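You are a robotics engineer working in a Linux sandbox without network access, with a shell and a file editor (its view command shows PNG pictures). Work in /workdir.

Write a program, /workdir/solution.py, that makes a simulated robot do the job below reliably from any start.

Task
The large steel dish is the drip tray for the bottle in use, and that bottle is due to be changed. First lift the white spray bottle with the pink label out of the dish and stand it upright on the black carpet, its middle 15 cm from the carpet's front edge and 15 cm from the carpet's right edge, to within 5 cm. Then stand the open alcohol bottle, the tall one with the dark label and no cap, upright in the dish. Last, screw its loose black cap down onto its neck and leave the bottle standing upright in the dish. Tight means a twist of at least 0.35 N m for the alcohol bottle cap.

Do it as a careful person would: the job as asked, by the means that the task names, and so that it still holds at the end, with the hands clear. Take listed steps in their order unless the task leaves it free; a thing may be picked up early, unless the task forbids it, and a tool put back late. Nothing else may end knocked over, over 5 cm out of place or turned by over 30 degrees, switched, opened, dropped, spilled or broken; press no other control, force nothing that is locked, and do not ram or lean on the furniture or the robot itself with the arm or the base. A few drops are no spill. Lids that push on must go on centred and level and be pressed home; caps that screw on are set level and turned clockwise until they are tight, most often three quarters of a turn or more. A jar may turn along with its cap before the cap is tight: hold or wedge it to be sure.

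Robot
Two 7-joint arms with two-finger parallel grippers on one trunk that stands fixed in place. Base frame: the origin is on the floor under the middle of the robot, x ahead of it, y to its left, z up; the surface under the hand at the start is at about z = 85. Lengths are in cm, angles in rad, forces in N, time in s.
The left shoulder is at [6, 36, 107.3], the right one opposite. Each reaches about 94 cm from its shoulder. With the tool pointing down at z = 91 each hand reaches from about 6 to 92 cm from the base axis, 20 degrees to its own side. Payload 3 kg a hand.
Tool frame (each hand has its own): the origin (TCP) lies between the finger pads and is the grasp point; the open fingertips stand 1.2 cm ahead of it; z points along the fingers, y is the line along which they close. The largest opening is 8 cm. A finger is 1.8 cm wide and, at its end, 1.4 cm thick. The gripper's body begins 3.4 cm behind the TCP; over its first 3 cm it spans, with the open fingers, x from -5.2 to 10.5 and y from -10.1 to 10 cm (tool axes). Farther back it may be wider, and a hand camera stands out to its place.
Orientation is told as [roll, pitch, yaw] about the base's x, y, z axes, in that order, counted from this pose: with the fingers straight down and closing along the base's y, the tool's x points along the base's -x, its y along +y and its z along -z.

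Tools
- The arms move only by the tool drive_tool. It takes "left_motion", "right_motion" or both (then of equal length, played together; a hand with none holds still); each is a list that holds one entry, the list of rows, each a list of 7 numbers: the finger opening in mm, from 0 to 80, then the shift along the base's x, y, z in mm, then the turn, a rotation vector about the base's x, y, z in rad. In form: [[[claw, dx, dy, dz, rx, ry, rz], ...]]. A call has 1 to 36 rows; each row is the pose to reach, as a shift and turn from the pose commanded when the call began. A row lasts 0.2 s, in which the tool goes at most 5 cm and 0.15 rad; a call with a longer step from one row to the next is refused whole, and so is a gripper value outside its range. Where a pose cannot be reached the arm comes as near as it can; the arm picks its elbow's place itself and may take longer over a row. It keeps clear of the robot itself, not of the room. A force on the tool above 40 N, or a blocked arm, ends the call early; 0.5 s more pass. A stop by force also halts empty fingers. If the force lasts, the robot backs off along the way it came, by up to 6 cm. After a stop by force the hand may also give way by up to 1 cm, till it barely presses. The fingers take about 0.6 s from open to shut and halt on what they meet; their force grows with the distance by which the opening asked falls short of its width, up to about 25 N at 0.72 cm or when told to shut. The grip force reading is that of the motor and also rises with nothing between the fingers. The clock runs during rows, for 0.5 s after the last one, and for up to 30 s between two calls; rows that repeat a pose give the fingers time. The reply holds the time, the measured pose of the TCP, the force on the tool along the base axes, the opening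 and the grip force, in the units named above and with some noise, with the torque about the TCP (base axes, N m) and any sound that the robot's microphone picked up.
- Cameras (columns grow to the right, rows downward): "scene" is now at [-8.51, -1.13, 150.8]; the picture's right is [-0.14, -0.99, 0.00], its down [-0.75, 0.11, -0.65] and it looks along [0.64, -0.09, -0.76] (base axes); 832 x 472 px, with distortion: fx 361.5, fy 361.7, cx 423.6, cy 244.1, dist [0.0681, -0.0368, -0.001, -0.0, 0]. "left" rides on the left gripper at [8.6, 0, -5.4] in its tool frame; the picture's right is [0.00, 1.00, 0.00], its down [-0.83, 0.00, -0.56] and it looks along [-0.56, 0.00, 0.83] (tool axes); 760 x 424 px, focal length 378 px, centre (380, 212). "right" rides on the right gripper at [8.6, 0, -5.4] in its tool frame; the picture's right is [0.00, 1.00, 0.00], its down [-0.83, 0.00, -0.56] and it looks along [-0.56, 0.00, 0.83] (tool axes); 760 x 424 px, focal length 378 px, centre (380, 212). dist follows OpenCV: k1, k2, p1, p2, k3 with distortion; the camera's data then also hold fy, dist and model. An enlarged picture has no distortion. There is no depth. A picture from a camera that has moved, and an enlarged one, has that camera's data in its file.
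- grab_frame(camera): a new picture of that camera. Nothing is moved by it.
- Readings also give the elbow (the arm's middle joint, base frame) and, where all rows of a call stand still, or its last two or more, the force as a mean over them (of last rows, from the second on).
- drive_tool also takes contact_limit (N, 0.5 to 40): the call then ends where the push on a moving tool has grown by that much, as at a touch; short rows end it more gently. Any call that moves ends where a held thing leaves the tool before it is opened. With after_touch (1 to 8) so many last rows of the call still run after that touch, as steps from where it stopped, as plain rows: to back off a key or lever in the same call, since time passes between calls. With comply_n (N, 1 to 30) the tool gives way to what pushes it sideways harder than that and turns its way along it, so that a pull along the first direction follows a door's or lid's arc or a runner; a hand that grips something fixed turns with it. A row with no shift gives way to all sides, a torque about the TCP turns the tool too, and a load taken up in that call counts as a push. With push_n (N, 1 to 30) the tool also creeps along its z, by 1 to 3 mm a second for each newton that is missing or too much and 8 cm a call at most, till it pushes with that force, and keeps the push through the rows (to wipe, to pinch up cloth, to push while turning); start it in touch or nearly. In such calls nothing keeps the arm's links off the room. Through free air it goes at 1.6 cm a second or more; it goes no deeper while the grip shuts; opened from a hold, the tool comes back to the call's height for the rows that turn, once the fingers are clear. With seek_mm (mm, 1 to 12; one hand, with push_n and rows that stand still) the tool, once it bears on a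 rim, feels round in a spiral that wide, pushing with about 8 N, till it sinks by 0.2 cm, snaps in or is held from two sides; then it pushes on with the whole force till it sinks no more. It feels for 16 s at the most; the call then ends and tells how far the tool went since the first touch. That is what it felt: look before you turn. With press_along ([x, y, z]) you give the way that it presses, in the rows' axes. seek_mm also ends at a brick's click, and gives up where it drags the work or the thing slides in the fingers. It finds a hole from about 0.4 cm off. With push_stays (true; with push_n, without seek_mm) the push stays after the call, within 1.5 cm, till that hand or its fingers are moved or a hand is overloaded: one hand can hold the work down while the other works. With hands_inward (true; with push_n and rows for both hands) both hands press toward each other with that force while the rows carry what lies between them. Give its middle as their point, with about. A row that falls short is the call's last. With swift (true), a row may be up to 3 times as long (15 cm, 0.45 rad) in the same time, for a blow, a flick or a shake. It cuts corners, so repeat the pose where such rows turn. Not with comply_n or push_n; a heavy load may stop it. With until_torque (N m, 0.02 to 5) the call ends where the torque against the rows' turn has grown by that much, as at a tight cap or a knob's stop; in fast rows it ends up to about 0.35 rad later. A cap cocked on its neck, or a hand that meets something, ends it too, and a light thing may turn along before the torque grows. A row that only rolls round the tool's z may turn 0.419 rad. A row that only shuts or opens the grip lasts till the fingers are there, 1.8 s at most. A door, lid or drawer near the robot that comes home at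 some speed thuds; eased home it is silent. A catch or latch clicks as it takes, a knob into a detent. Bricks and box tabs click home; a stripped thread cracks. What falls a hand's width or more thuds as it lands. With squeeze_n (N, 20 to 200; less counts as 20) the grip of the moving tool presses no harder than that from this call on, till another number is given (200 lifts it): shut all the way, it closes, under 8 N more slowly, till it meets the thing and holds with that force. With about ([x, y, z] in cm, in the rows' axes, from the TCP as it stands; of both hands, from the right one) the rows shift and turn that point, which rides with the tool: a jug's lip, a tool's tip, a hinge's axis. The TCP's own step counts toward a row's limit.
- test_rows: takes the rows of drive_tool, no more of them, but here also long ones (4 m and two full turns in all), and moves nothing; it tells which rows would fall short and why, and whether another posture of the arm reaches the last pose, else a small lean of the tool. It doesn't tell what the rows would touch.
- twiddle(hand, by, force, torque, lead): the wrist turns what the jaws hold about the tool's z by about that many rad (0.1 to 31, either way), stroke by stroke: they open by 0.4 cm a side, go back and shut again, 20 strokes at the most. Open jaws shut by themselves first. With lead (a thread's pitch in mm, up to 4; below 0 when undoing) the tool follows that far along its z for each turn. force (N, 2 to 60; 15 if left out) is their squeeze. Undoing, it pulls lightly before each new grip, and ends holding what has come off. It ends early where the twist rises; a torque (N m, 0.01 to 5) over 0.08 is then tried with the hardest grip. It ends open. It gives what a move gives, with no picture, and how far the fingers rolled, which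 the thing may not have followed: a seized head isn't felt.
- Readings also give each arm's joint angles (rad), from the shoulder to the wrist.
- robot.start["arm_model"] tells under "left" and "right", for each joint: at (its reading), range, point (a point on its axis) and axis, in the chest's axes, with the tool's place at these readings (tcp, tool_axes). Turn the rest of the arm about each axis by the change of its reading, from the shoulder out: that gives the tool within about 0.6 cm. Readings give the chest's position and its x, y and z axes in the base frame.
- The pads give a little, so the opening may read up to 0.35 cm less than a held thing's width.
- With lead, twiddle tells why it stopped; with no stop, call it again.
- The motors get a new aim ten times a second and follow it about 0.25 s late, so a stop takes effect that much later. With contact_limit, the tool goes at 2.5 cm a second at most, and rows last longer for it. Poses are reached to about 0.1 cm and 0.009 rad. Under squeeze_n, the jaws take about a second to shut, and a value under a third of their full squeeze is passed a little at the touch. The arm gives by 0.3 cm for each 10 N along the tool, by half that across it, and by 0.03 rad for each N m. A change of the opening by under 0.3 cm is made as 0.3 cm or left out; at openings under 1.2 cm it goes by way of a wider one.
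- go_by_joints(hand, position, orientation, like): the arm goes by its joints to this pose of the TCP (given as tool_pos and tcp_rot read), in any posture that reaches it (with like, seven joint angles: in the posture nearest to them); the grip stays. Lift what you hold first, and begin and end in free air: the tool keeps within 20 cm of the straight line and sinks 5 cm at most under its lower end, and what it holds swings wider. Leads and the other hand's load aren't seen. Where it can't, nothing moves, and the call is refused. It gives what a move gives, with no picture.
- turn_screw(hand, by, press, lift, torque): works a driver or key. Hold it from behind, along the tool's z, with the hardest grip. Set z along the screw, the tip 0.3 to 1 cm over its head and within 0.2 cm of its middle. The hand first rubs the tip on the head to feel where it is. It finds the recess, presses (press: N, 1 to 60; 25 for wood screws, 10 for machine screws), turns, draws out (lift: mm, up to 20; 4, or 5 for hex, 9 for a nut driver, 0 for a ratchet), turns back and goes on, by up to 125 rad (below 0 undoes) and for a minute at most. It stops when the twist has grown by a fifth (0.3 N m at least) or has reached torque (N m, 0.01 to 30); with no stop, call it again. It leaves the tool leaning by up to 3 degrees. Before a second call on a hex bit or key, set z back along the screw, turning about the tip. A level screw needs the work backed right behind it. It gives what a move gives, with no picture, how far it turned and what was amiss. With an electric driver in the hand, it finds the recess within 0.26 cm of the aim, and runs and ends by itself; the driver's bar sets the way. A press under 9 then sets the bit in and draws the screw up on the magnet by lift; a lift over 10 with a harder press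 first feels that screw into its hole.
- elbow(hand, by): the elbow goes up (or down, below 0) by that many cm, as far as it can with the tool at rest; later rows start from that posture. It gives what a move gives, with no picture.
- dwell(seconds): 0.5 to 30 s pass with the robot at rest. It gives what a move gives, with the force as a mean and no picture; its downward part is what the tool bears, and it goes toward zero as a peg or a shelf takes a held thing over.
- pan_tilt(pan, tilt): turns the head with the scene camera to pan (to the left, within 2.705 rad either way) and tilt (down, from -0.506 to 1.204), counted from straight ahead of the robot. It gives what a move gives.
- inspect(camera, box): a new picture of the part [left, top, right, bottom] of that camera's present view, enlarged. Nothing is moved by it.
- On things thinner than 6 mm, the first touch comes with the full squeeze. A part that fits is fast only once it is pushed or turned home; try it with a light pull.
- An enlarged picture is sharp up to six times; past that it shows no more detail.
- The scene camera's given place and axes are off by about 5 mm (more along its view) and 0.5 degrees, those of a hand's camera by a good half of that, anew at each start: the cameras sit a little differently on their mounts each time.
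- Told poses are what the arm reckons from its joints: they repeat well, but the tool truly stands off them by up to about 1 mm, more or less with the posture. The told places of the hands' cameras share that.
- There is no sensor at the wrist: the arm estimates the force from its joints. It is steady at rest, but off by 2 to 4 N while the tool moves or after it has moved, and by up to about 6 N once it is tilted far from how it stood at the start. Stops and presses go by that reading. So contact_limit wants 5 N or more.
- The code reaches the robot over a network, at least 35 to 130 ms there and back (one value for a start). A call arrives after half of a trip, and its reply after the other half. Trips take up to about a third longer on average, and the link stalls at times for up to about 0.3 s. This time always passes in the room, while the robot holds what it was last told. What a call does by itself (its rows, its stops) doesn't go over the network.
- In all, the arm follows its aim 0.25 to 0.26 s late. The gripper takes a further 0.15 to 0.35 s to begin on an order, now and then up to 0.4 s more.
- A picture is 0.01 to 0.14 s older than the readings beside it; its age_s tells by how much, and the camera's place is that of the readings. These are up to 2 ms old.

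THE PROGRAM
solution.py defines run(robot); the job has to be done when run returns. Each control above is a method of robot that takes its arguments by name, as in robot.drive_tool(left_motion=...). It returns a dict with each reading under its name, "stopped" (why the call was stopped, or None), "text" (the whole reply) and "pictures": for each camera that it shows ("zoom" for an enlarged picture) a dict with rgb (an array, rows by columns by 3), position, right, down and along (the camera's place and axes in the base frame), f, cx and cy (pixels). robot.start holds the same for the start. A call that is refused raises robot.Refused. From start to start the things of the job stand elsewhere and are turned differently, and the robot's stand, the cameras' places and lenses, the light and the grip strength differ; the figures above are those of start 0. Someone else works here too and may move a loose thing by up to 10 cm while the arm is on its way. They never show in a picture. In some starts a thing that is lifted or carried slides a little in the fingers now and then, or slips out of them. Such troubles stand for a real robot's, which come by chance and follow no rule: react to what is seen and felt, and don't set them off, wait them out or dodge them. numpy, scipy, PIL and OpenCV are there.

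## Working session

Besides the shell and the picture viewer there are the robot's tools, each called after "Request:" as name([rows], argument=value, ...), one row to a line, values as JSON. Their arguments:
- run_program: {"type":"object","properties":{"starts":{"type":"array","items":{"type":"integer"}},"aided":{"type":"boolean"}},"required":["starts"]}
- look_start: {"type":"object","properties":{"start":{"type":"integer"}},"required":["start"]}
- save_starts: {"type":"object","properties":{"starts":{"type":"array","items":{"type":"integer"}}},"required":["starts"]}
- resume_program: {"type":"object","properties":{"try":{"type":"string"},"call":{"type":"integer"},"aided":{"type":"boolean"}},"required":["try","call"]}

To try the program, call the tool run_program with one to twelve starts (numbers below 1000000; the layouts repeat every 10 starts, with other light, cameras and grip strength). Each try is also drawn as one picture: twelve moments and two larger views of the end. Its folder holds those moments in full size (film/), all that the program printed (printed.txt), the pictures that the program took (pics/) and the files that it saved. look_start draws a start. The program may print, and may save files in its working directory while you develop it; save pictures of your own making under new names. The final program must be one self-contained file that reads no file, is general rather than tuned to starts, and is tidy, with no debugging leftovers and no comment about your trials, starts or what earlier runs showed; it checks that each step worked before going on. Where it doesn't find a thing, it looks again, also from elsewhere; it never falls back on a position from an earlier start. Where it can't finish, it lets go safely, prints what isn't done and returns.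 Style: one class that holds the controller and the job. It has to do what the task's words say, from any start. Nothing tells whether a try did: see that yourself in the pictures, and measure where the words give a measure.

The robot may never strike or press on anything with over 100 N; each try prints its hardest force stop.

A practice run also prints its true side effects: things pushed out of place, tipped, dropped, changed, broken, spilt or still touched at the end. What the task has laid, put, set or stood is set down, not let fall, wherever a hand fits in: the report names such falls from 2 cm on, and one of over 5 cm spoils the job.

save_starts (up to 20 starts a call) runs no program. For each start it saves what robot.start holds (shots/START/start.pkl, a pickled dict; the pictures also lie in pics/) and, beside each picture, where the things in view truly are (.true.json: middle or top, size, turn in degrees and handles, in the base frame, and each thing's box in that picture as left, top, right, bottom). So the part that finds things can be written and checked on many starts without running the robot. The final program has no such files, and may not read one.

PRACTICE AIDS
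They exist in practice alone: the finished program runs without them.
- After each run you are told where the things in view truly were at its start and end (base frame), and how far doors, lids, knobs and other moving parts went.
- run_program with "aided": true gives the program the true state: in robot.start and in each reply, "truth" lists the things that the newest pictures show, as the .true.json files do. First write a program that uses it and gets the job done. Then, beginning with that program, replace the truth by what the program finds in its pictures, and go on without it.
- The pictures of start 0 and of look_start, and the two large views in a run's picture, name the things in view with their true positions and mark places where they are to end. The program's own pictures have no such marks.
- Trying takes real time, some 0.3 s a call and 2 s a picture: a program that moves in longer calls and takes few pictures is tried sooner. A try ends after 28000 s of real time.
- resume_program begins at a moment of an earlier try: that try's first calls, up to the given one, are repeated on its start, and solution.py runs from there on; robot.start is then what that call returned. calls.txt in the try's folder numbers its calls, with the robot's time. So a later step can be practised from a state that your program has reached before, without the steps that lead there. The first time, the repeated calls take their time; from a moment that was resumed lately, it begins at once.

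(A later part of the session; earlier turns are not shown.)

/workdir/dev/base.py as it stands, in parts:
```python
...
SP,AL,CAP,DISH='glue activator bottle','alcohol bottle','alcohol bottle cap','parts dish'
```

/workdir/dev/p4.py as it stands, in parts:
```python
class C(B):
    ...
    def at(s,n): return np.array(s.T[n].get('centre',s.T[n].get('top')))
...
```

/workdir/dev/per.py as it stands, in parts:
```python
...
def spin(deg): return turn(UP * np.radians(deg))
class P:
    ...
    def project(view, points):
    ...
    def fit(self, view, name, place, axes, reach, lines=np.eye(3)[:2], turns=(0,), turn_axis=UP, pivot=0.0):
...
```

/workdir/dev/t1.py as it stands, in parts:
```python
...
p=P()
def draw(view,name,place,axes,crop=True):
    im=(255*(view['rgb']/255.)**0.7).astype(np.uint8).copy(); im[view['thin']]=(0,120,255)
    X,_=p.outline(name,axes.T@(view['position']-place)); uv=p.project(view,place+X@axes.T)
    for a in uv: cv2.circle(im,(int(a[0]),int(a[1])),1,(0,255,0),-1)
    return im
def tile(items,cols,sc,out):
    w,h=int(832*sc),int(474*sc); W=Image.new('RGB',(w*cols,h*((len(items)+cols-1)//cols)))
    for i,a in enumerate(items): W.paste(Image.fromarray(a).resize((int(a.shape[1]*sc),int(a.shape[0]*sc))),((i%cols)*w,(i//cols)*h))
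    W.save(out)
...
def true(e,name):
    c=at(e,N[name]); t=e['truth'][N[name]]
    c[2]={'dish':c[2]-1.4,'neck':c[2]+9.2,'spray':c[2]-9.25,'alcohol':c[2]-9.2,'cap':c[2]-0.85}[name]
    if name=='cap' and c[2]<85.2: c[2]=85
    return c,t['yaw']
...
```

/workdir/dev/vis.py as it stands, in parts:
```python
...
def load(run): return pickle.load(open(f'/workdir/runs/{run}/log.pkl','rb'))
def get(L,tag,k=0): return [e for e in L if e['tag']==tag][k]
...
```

View /tmp/m.png

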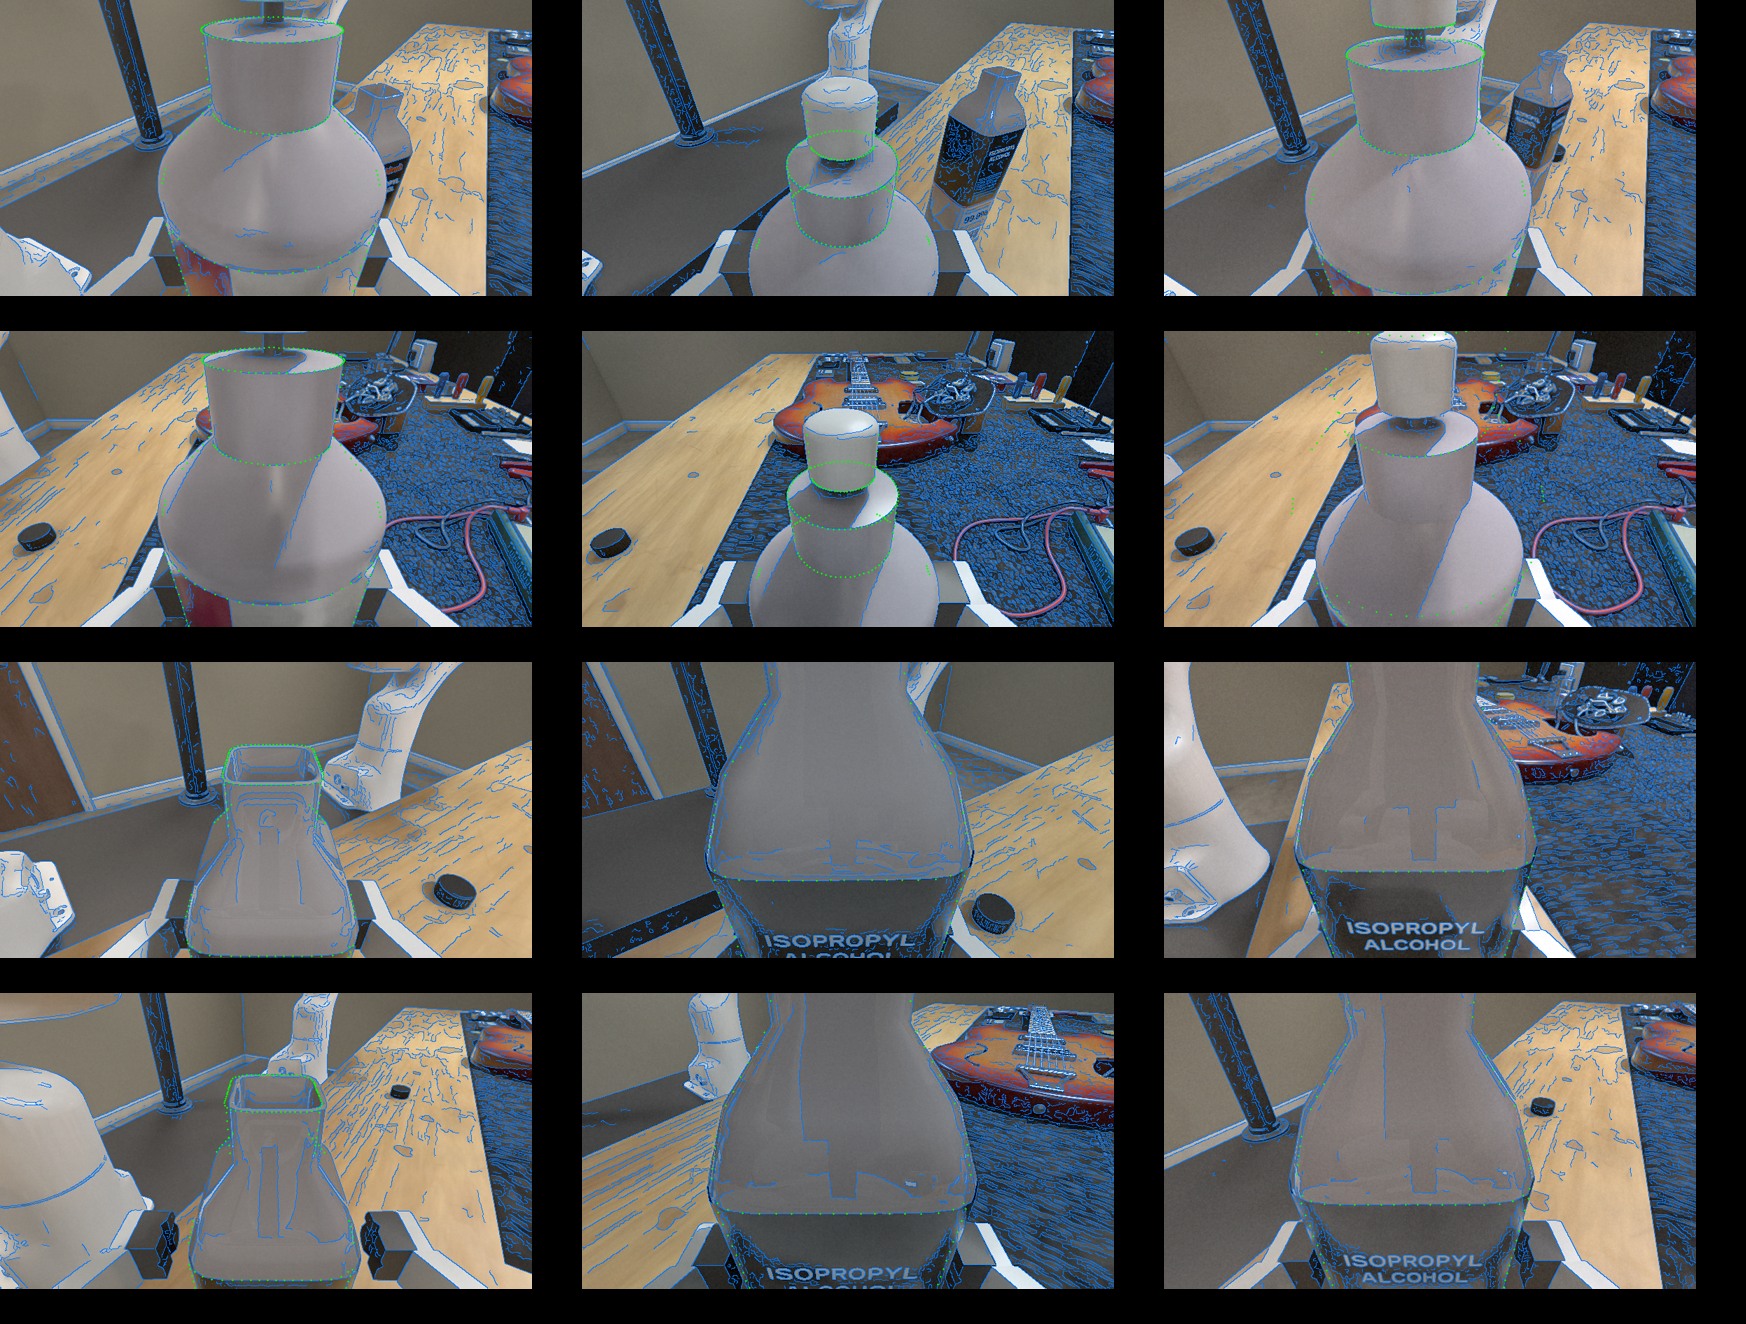

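```bash
cd /workdir/dev; cat > t6.py <<'E'
from t3 import *
ims=[]
for i,L in enumerate(Ls):
  for name,tags in (('spray',['lift_'+SP,'carried_'+SP]),('alcohol',['over_'+DISH])):
    e=get(L,'held_'+N[name]); c,yaw=true(e,name); o,R=e['right']; h=o[2]-c[2]
    pl,_,s0=p.fit(e['pic'],name,c,spin(yaw),2.5); off=pl-c
    for tag in tags:
        e=[x for x in L if x['tag']==tag and x['cam']=='scene'][0]; v=dict(e['pic']); v['position']=v['position']-off; c,yaw=true(e,name); o,R=e['right']; t0=time.time()
        az=np.degrees(np.arctan2(R[1,2],R[0,2]))
        pl,rot,sc=p.fit(v,name,o-[0,0,h+2.0],spin(az),(3.5,1.5),lines=np.array([UP,R[:,2]]),turns=np.arange(-16,17,2),turn_axis=R[:,1],pivot=h+2)
        mid=pl+rot[:,2]*9.22; d=mid-at(e,N[name])
        print(tag[:9],i+1,'held',round(s0,2),'true drop',round(o[2]-h-c[2],2),'err up/fwd',round(d[2],2),round(d@R[:,2],2),'tilt',round(np.degrees(np.arcsin(rot[:,2]@R[:,2])),1),e['truth'][N[name]]['tilt'],'score',round(sc,2),round(time.time()-t0,2))
        if i in (1,7,9): ims.append(draw(v,name,pl,rot))
tile(ims,3,0.7,'/tmp/m.png')
E
python t6.py
```

```text
lift_glue 1 held 0.7 true drop -0.11 err up/fwd -0.09 0.01 tilt -0.2 0 score 0.7 0.63
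carried_g 1 held 0.7 true drop -0.08 err up/fwd -0.08 -0.16 tilt -0.3 0 score 0.68 0.57
over_part 1 held 0.66 true drop 3.46 err up/fwd -0.03 -0.0 tilt -0.1 0 score 0.69 0.54
lift_glue 2 held 0.61 true drop -0.04 err up/fwd 0.07 0.08 tilt 0.5 0 score 0.62 0.86
carried_g 2 held 0.61 true drop -0.1 err up/fwd -0.15 0.16 tilt 0.3 0 score 0.63 0.65
over_part 2 held 0.55 true drop -0.03 err up/fwd 0.42 0.14 tilt 1.4 1 score 0.67 0.59
lift_glue 3 held 0.57 true drop -0.09 err up/fwd 0.07 0.04 tilt 0.1 0 score 0.6 0.67
carried_g 3 held 0.57 true drop -0.08 err up/fwd 0.22 0.22 tilt -0.2 0 score 0.54 0.56
over_part 3 held 0.52 true drop 0.01 err up/fwd -0.78 -0.82 tilt -1.2 0 score 0.46 0.55
lift_glue 4 held 0.66 true drop 0.0 err up/fwd -0.02 0.11 tilt -0.4 0 score 0.68 0.56
carried_g 4 held 0.66 true drop -0.01 err up/fwd 0.31 0.28 tilt -0.1 0 score 0.63 0.49
over_part 4 held 0.52 true drop -0.01 err up/fwd 0.04 -0.3 tilt 0.1 0 score 0.63 0.55
lift_glue 5 held 0.64 true drop -0.03 err up/fwd -0.05 -0.01 tilt -0.1 0 score 0.65 0.59
carried_g 5 held 0.64 true drop -0.05 err up/fwd 0.28 0.04 tilt 0.2 0 score 0.62 0.53
over_part 5 held 0.62 true drop -0.03 err up/fwd 0.14 0.05 tilt -0.2 0 score 0.65 0.54
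lift_glue 6 held 0.71 true drop 0.03 err up/fwd 0.06 0.0 tilt -0.3 0 score 0.68 0.65
carried_g 6 held 0.71 true drop 0.02 err up/fwd 0.14 0.24 tilt -0.3 0 score 0.66 0.54
over_part 6 held 0.64 true drop -0.02 err up/fwd -0.03 -0.19 tilt -0.1 0 score 0.65 0.58
lift_glue 7 held 0.56 true drop -0.08 err up/fwd -0.09 -0.0 tilt -0.4 0 score 0.56 0.61
carried_g 7 held 0.56 true drop -0.07 err up/fwd 0.46 0.29 tilt -0.0 0 score 0.54 0.54
over_part 7 held 0.46 true drop 0.0 err up/fwd -0.18 -0.57 tilt -0.7 0 score 0.46 0.51
lift_glue 8 held 0.64 true drop 2.7 err up/fwd -0.08 0.15 tilt -0.9 0 score 0.61 0.62
carried_g 8 held 0.64 true drop 2.78 err up/fwd -0.23 -0.19 tilt -0.8 0 score 0.6 0.49
over_part 8 held 0.67 true drop -0.04 err up/fwd -0.32 -0.09 tilt -0.7 0 score 0.76 0.42
lift_glue 9 held 0.61 true drop 0.02 err up/fwd -0.05 0.03 tilt -0.9 0 score 0.64 0.59
carried_g 9 held 0.61 true drop 0.18 err up/fwd 0.19 0.05 tilt 0.3 1 score 0.62 0.52
over_part 9 held 0.52 true drop 3.88 err up/fwd -0.27 -0.31 tilt -1.5 1 score 0.65 0.56
lift_glue 10 held 0.55 true drop -0.08 err up/fwd -0.06 0.16 tilt -1.1 0 score 0.66 0.56
carried_g 10 held 0.55 true drop 0.97 err up/fwd 0.54 0.51 tilt -0.3 0 score 0.61 0.54
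over_part 10 held 0.5 true drop 0.03 err up/fwd -0.19 -0.47 tilt -1.6 0 score 0.59 0.58
```

View /tmp/m.png

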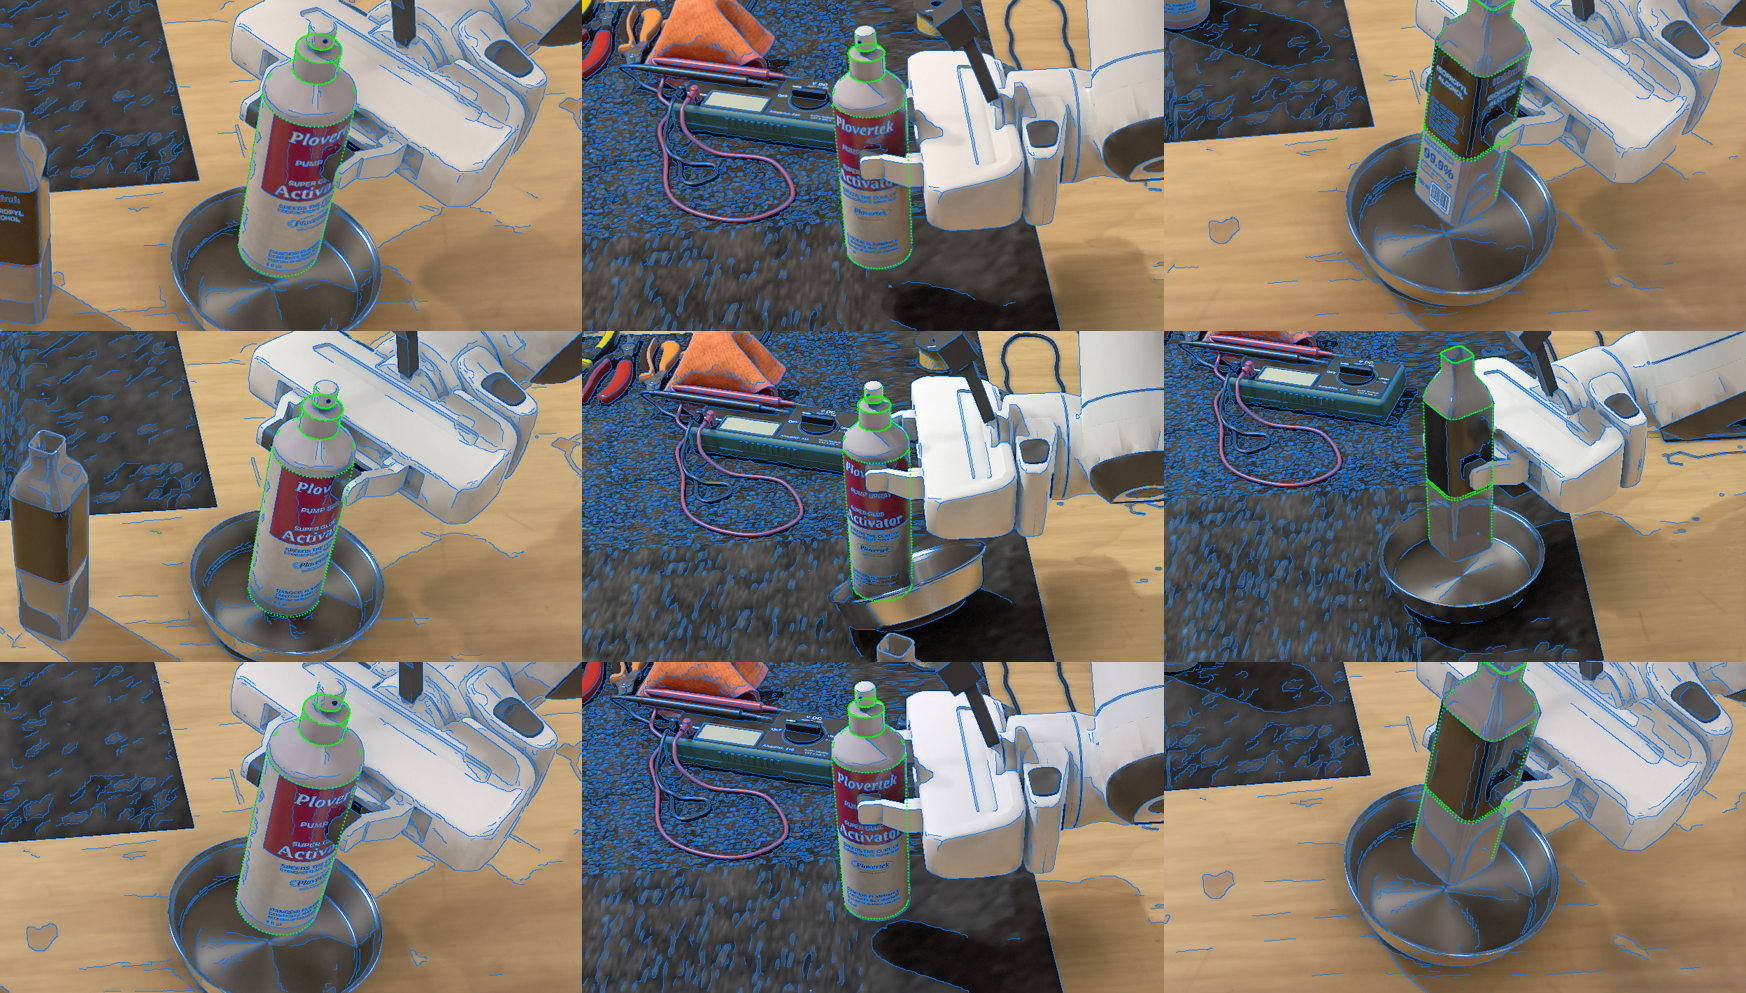

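```bash
cd /workdir/dev; cat > t7.py <<'E'
from t1 import *
TABLE=85.
def classes(view):
    grid=np.stack(np.meshgrid(np.arange(20,70,1.),np.arange(-45,45,1.),[TABLE]),-1).reshape(-1,3)
    rgb=cv2.GaussianBlur(view['rgb'].astype(np.float32),(0,0),0.8)+3
    uv=p.project(view,grid).astype(int); ok=(uv>=0).all(1)&(uv<rgb.shape[1::-1]).all(1)
    s=rgb[uv[ok,1],uv[ok,0]]; warm=(s[:,0]-s[:,2])/(s[:,0]+s[:,2])
    wood=np.median(s[(warm>0.18)&(s[:,1]>0.6*s[:,0])&(s[:,0]>np.median(s[:,0]))],0)
    return rgb/wood,wood
if __name__=='__main__':
  Ls=[load(f'006_start{i}') for i in range(1,11)]
  for L in Ls:
    e=get(L,'survey'); v=e['pic']; c,wood=classes(v); c=c*[200,160,110]
    def at_(X):
        uv=p.project(v,X).astype(int); return np.median(c[uv[:,1],uv[:,0]],0).round().astype(int).tolist()
    def front(name,r,zs):
        f,_=true(e,name); f,_,_=p.fit(v,name,f,spin(true(e,name)[1]),2); d=v['position']-f; d[2]=0; d/=np.linalg.norm(d); return np.array([f+r*d+[0,0,z] for z in zs])
    f,_=true(e,'dish'); a=np.linspace(0,6.28,20)
    print(wood.round(),'pink',at_(front('spray',2.8,np.arange(9,14))),'sh',at_(front('spray',1.5,[16,17,18])),'lab',at_(front('alcohol',2.3,np.arange(8,14))),'low',at_(front('alcohol',2.3,np.arange(1,6))),'top',at_(front('alcohol',1,[16,17,18])),'cap',at_(front('cap',0,[1.7])),'dish',at_(f+np.c_[6*np.cos(a),6*np.sin(a),a*0+3]),'carp',at_(f+np.c_[20+3*np.cos(a),20+3*np.sin(a),a*0]))
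E
python t7.py
```

```text
[195. 153.  99.] pink [76, 24, 29] sh [119, 111, 118] lab [38, 26, 13] low [75, 64, 57] top [75, 66, 62] cap [76, 75, 77] dish [85, 76, 71] carp [45, 43, 42]
[192. 149.  97.] pink [87, 25, 34] sh [121, 113, 120] lab [41, 27, 14] low [73, 62, 56] top [71, 63, 60] cap [84, 83, 83] dish [94, 86, 77] carp [56, 52, 50]
[194. 157. 104.] pink [88, 33, 38] sh [126, 119, 127] lab [31, 22, 11] low [86, 76, 70] top [93, 86, 89] cap [86, 85, 88] dish [87, 73, 67] carp [46, 43, 43]
[179. 147. 101.] pink [86, 27, 34] sh [129, 124, 130] lab [43, 32, 19] low [74, 63, 56] top [66, 60, 57] cap [83, 84, 90] dish [97, 87, 78] carp [48, 45, 48]
[187. 152. 105.] pink [86, 25, 36] sh [134, 125, 129] lab [35, 24, 12] low [83, 75, 72] top [95, 88, 87] cap [78, 79, 79] dish [95, 79, 73] carp [46, 45, 43]
[184. 145.  92.] pink [74, 19, 26] sh [100, 93, 98] lab [39, 28, 14] low [82, 72, 68] top [87, 82, 83] cap [77, 76, 75] dish [89, 81, 74] carp [47, 46, 44]
[208. 159. 106.] pink [80, 25, 32] sh [130, 123, 126] lab [43, 32, 18] low [95, 79, 65] top [64, 57, 52] cap [88, 88, 90] dish [88, 81, 72] carp [46, 44, 43]
[195. 158. 106.] pink [97, 36, 46] sh [122, 113, 117] lab [40, 29, 16] low [83, 75, 72] top [96, 89, 90] cap [79, 80, 80] dish [86, 71, 65] carp [52, 51, 50]
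[162. 137.  91.] pink [88, 28, 38] sh [126, 118, 126] lab [36, 26, 15] low [87, 78, 77] top [94, 90, 92] cap [74, 75, 78] dish [87, 71, 71] carp [48, 46, 47]
[185. 148. 100.] pink [86, 27, 35] sh [135, 128, 136] lab [36, 25, 15] low [75, 66, 58] top [72, 65, 62] cap [88, 89, 95] dish [102, 90, 84] carp [44, 43, 44]
```

```bash
cd /workdir/dev; cat > t8.py <<'E'
from t1 import *
TABLE=85.
def band(radius,low,high):
    return np.array([[radius*np.cos(a),radius*np.sin(a),z] for a in np.arange(12)*np.pi/6 for z in np.linspace(low,high,3)])
def corner(inset):
    run=np.arange(2,30,1.)
    return np.r_[np.c_[run,0*run+inset,0*run],np.c_[0*run+inset,run,0*run]]
COL={'spray':[('pink',band(0.8,6.5,10.5)),('pale',band(0.6,14,18)),('pale',band(1,1,3))],
 'alcohol':[('dark',band(1,6,10.5)),('pale',band(0.6,13.5,17)),('pale',band(1,-0.5,2.5)),('wood',band(5,0,2))],
 'cap':[('grey',band(0.9,1,1.7)),('wood',band(3.2,0.5,1))],
 'dish':[('pale',band(6,2.5,3.5)),('wood',band(9.5,1.5,2.5))],
 'carpet':[('black',corner(0.8)),('wood',corner(-0.8))]}
def colours(view):
    rgb=cv2.GaussianBlur(view['rgb'].astype(np.float32),(0,0),0.8)+3
    s=rgb[rgb.shape[0]//4:3*rgb.shape[0]//4].reshape(-1,3)
    s=s[(s[:,0]>1.45*s[:,2])&(s[:,1]>0.65*s[:,0])]
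    wood=np.median(s[s[:,1]>=np.median(s[:,1])*0.8],0)
    r,g,b=np.moveaxis(rgb/wood*[200,160,110],-1,0)
    grey=r<1.5*b
    return dict(pink=(r>1.9*g)&(b>0.95*g),dark=(g<45)&(r<60),grey=grey,pale=grey&(g>55),black=grey&(g<85),wood=~grey&(g>50))
def candidates(view,name,base):
    masks=colours(view)
    xs,ys=np.arange(18,80,0.5),np.arange(-50,45,0.5)
    grid=np.stack(np.meshgrid(xs,ys,[base],indexing='ij'),-1)
    best=[]
    for ang in (np.arange(-12,13,2) if name=='carpet' else [0]):
        sc=0
        for colour,pts in COL[name]:
            uv=np.clip(p.project(view,grid+pts@spin(ang).T).astype(int),0,np.array(view['rgb'].shape[1::-1])-1)
            sc=sc+masks[colour][uv[...,1],uv[...,0]].mean(-1)/len(COL[name])
        sc=cv2.GaussianBlur(sc,(0,0),1.0)
        for i,j in np.argwhere((sc==cv2.dilate(sc,np.ones((11,11))))&(sc>0.4)): best.append((sc[i,j],grid[i,j,0],ang))
    return sorted(best,key=lambda b:-b[0])
if __name__=='__main__':
  Ls=[load(f'006_start{i}') for i in range(1,11)]
  for tag in ('survey','far','survey2','survey3'):
   for name in COL:
    out=[]; t0=time.time()
    if name=='carpet' and tag!='survey': continue
    for L in Ls:
        e=get(L,tag); v=e['pic']
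        c=true(e,name)[0] if name!='carpet' else true(e,'dish')[0]+[12.8,3,0.6]
        C=candidates(v,name,c[2]); d=[np.linalg.norm(x[1]-c) for x in C]; k=[i for i,x in enumerate(d) if x<3]
        o=[x[0] for x,y in zip(C,d) if y>=3]
        out.append(f"{k[0]}:{C[k[0]][0]:.2f}/{o[0] if o else 0:.2f}/{d[k[0]]:.1f}"+(f"/{C[0][2]}" if name=='carpet' else '') if k else '--')
    print(tag,name,round((time.time()-t0)/10,2),' '.join(out))
E
python t8.py
```

```text
survey spray 0.22 0:0.93/0.62/0.5 0:0.94/0.63/0.9 0:0.94/0.64/1.0 0:0.95/0.66/0.9 0:0.95/0.66/0.9 0:0.94/0.65/0.8 0:0.94/0.61/0.6 0:0.95/0.65/0.9 0:0.94/0.66/0.8 0:0.94/0.64/0.9
survey alcohol 0.27 0:0.90/0.65/0.2 0:0.91/0.69/0.2 0:0.91/0.64/1.5 0:0.86/0.71/0.2 0:0.94/0.70/0.2 0:0.93/0.64/0.8 0:0.83/0.70/0.1 0:0.93/0.69/0.8 0:0.94/0.68/0.4 0:0.92/0.62/0.4
survey cap 0.18 0:0.96/0.86/0.5 0:0.96/0.89/0.5 0:0.95/0.85/0.5 -- 0:0.95/0.87/0.5 0:0.94/0.88/0.7 3:0.83/0.85/0.7 0:0.95/0.87/0.5 0:0.96/0.84/0.7 9:0.76/0.86/1.6
survey dish 0.17 1:0.74/0.78/1.0 0:0.85/0.67/1.3 0:0.83/0.75/1.0 0:0.83/0.74/1.3 0:0.82/0.69/1.3 0:0.78/0.65/1.3 0:0.82/0.69/0.9 0:0.88/0.68/0.3 0:0.88/0.65/1.8 0:0.84/0.75/1.9
survey carpet 2.35 0:0.81/0.70/1.8/-2 0:0.85/0.71/0.5/0 0:0.81/0.71/1.0/-2 0:0.87/0.72/0.5/0 0:0.83/0.71/0.0/0 0:0.83/0.71/1.0/0 0:0.87/0.69/0.0/0 0:0.81/0.70/1.5/0 0:0.80/0.72/0.5/0 0:0.83/0.69/0.5/0
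far spray 0.2 0:0.93/0.67/0.5 0:0.94/0.67/0.9 0:0.94/0.67/1.0 0:0.95/0.67/0.9 0:0.94/0.67/0.9 0:0.95/0.67/0.8 0:0.94/0.67/0.6 0:0.94/0.67/0.9 0:0.95/0.67/0.9 0:0.95/0.67/0.9
far alcohol 0.26 0:0.89/0.68/0.6 0:0.90/0.65/0.2 0:0.91/0.66/1.5 0:0.86/0.68/0.2 0:0.94/0.64/0.5 0:0.92/0.65/0.8 0:0.77/0.64/0.7 0:0.93/0.66/0.8 0:0.94/0.65/0.4 0:0.88/0.66/0.4
far cap 0.16 0:0.95/0.87/0.0 0:0.96/0.89/0.5 0:0.96/0.86/0.5 0:0.88/0.85/0.7 0:0.96/0.87/0.5 0:0.94/0.88/0.7 0:0.94/0.84/0.5 0:0.96/0.86/0.5 0:0.96/0.85/0.7 0:0.96/0.87/1.1
far dish 0.13 0:0.80/0.75/1.0 0:0.85/0.78/1.8 0:0.84/0.77/1.0 0:0.79/0.78/1.9 0:0.79/0.79/1.8 0:0.80/0.78/1.3 0:0.81/0.78/0.9 0:0.86/0.78/0.3 0:0.83/0.77/1.8 0:0.82/0.77/1.4
survey2 spray 0.19 0:0.87/0.67/1.0 0:0.91/0.67/2.5 0:0.92/0.67/1.6 -- -- 0:0.86/0.67/2.7 -- 64:0.65/0.67/2.8 -- --
survey2 alcohol 0.3 0:0.89/0.66/0.6 0:0.90/0.66/0.2 0:0.91/0.66/1.5 0:0.89/0.69/0.2 0:0.94/0.64/0.5 0:0.92/0.71/0.8 0:0.78/0.65/0.7 0:0.93/0.70/0.8 0:0.94/0.69/0.4 0:0.89/0.67/0.4
survey2 cap 0.18 0:0.95/0.87/0.0 0:0.96/0.89/0.5 0:0.96/0.86/0.5 1:0.84/0.85/0.7 0:0.96/0.91/0.5 0:0.94/0.88/0.7 0:0.95/0.86/0.5 0:0.94/0.91/0.5 0:0.96/0.90/0.7 0:0.96/0.87/1.1
survey2 dish 0.15 0:0.91/0.74/1.3 0:0.98/0.72/1.9 0:0.97/0.72/2.0 0:0.97/0.70/1.9 0:0.93/0.65/1.9 0:0.93/0.73/1.8 0:0.94/0.68/1.4 -- 0:0.96/0.67/1.9 0:0.96/0.73/2.5
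survey3 spray 0.2 0:0.87/0.67/1.0 0:0.91/0.67/2.5 0:0.91/0.67/2.1 -- -- 0:0.90/0.67/2.7 -- -- -- --
survey3 alcohol 0.24 0:0.88/0.66/0.2 0:0.72/0.65/0.1 0:0.71/0.66/1.6 0:0.74/0.67/0.2 0:0.73/0.63/0.2 0:0.73/0.67/1.3 0:0.72/0.65/0.1 0:0.73/0.68/0.3 0:0.90/0.66/0.4 0:0.72/0.64/1.0
survey3 cap 0.17 0:0.95/0.87/0.5 0:0.96/0.87/0.5 0:0.96/0.84/0.5 0:0.96/0.86/0.5 0:0.96/0.84/0.5 0:0.94/0.87/0.7 0:0.96/0.84/0.5 0:0.95/0.91/0.5 0:0.96/0.85/0.7 0:0.96/0.76/1.1
survey3 dish 0.14 -- 10:0.58/0.70/0.6 4:0.60/0.72/1.7 17:0.56/0.70/0.6 10:0.58/0.71/0.9 -- 16:0.54/0.70/0.5 -- -- 13:0.55/0.70/0.6
```

```bash
cd /workdir/dev; cat p5.py; tail -40 ../runs/008_start10/printed.txt | cut -c1-330; cat ../runs/008_start10/calls.txt | tail -12; ls ../runs/008_start10 ../runs/008_start10/pics | head -30
```

```text
def run(robot):
    b=B(robot); out=open('o.txt','w')
    import sys; sys.stdout=out
    b.pic('left'); b.truth()
    for k in range(2):
        d=np.array(b.T[AL]['centre'])-b.T[CAP]['centre']; b.move('left',b.pose('left')[0]+[d[0],d[1],-0.2]); b.truth()
    b.call('drive_tool',left_motion=[[[0,0,0,-1.5*i,0,0,0] for i in range(1,22)]],contact_limit=6); b.tell(CAP,AL); print(b.pose('left')[0])
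    b.jaws('left',42); b.tell(CAP); b.jaws('left',0); b.tell(CAP)
    for tq in (0.35,0.45,0.6,0.8,1.1,1.6):
        r=b.call('twiddle',hand='left',by=9,force=20,torque=tq,lead=3.5); print(tq,b.s['t'],b.pose('left')[0],b.s['left_tcp_rot'],b.s['left_finger_gap']); b.tell(CAP,AL)
    print([k for k in r if not k.startswith(('left_','right_'))], r.get('fingers rolled').__class__)
    b.move('left',b.pose('left')[0]+[0,0,8]); b.move('left',[45,25,125]); b.jaws('right',80)
    b.move('right',b.pose('right')[0]-14*u(120)); p=b.pose('right')[0]
    b.move('right',p*[1,1,0]+[4,0,92.5])
    b.call('drive_tool',right_motion=[[[80,0,0,-1.5*i,0,0,0] for i in range(1,36)]],contact_limit=6); b.show('right','low')
    out.close(); sys.stdout=sys.__stdout__
89 155.5 s twiddle
90 168.5 s twiddle
91 181.3 s twiddle
92 227.6 s twiddle
93 273.8 s twiddle
94 275.9 s twiddle
95 277.3 s drive_tool
96 282.7 s drive_tool
97 284.5 s drive_tool
98 286.5 s drive_tool
99 287.7 s drive_tool
100 291.8 s drive_tool
../runs/008_start10:
calls.txt
film
film.png
o.txt
pics
printed.txt
solution.py

../runs/008_start10/pics:
101_left.json
101_left.png
102_left.json
102_left.png
```

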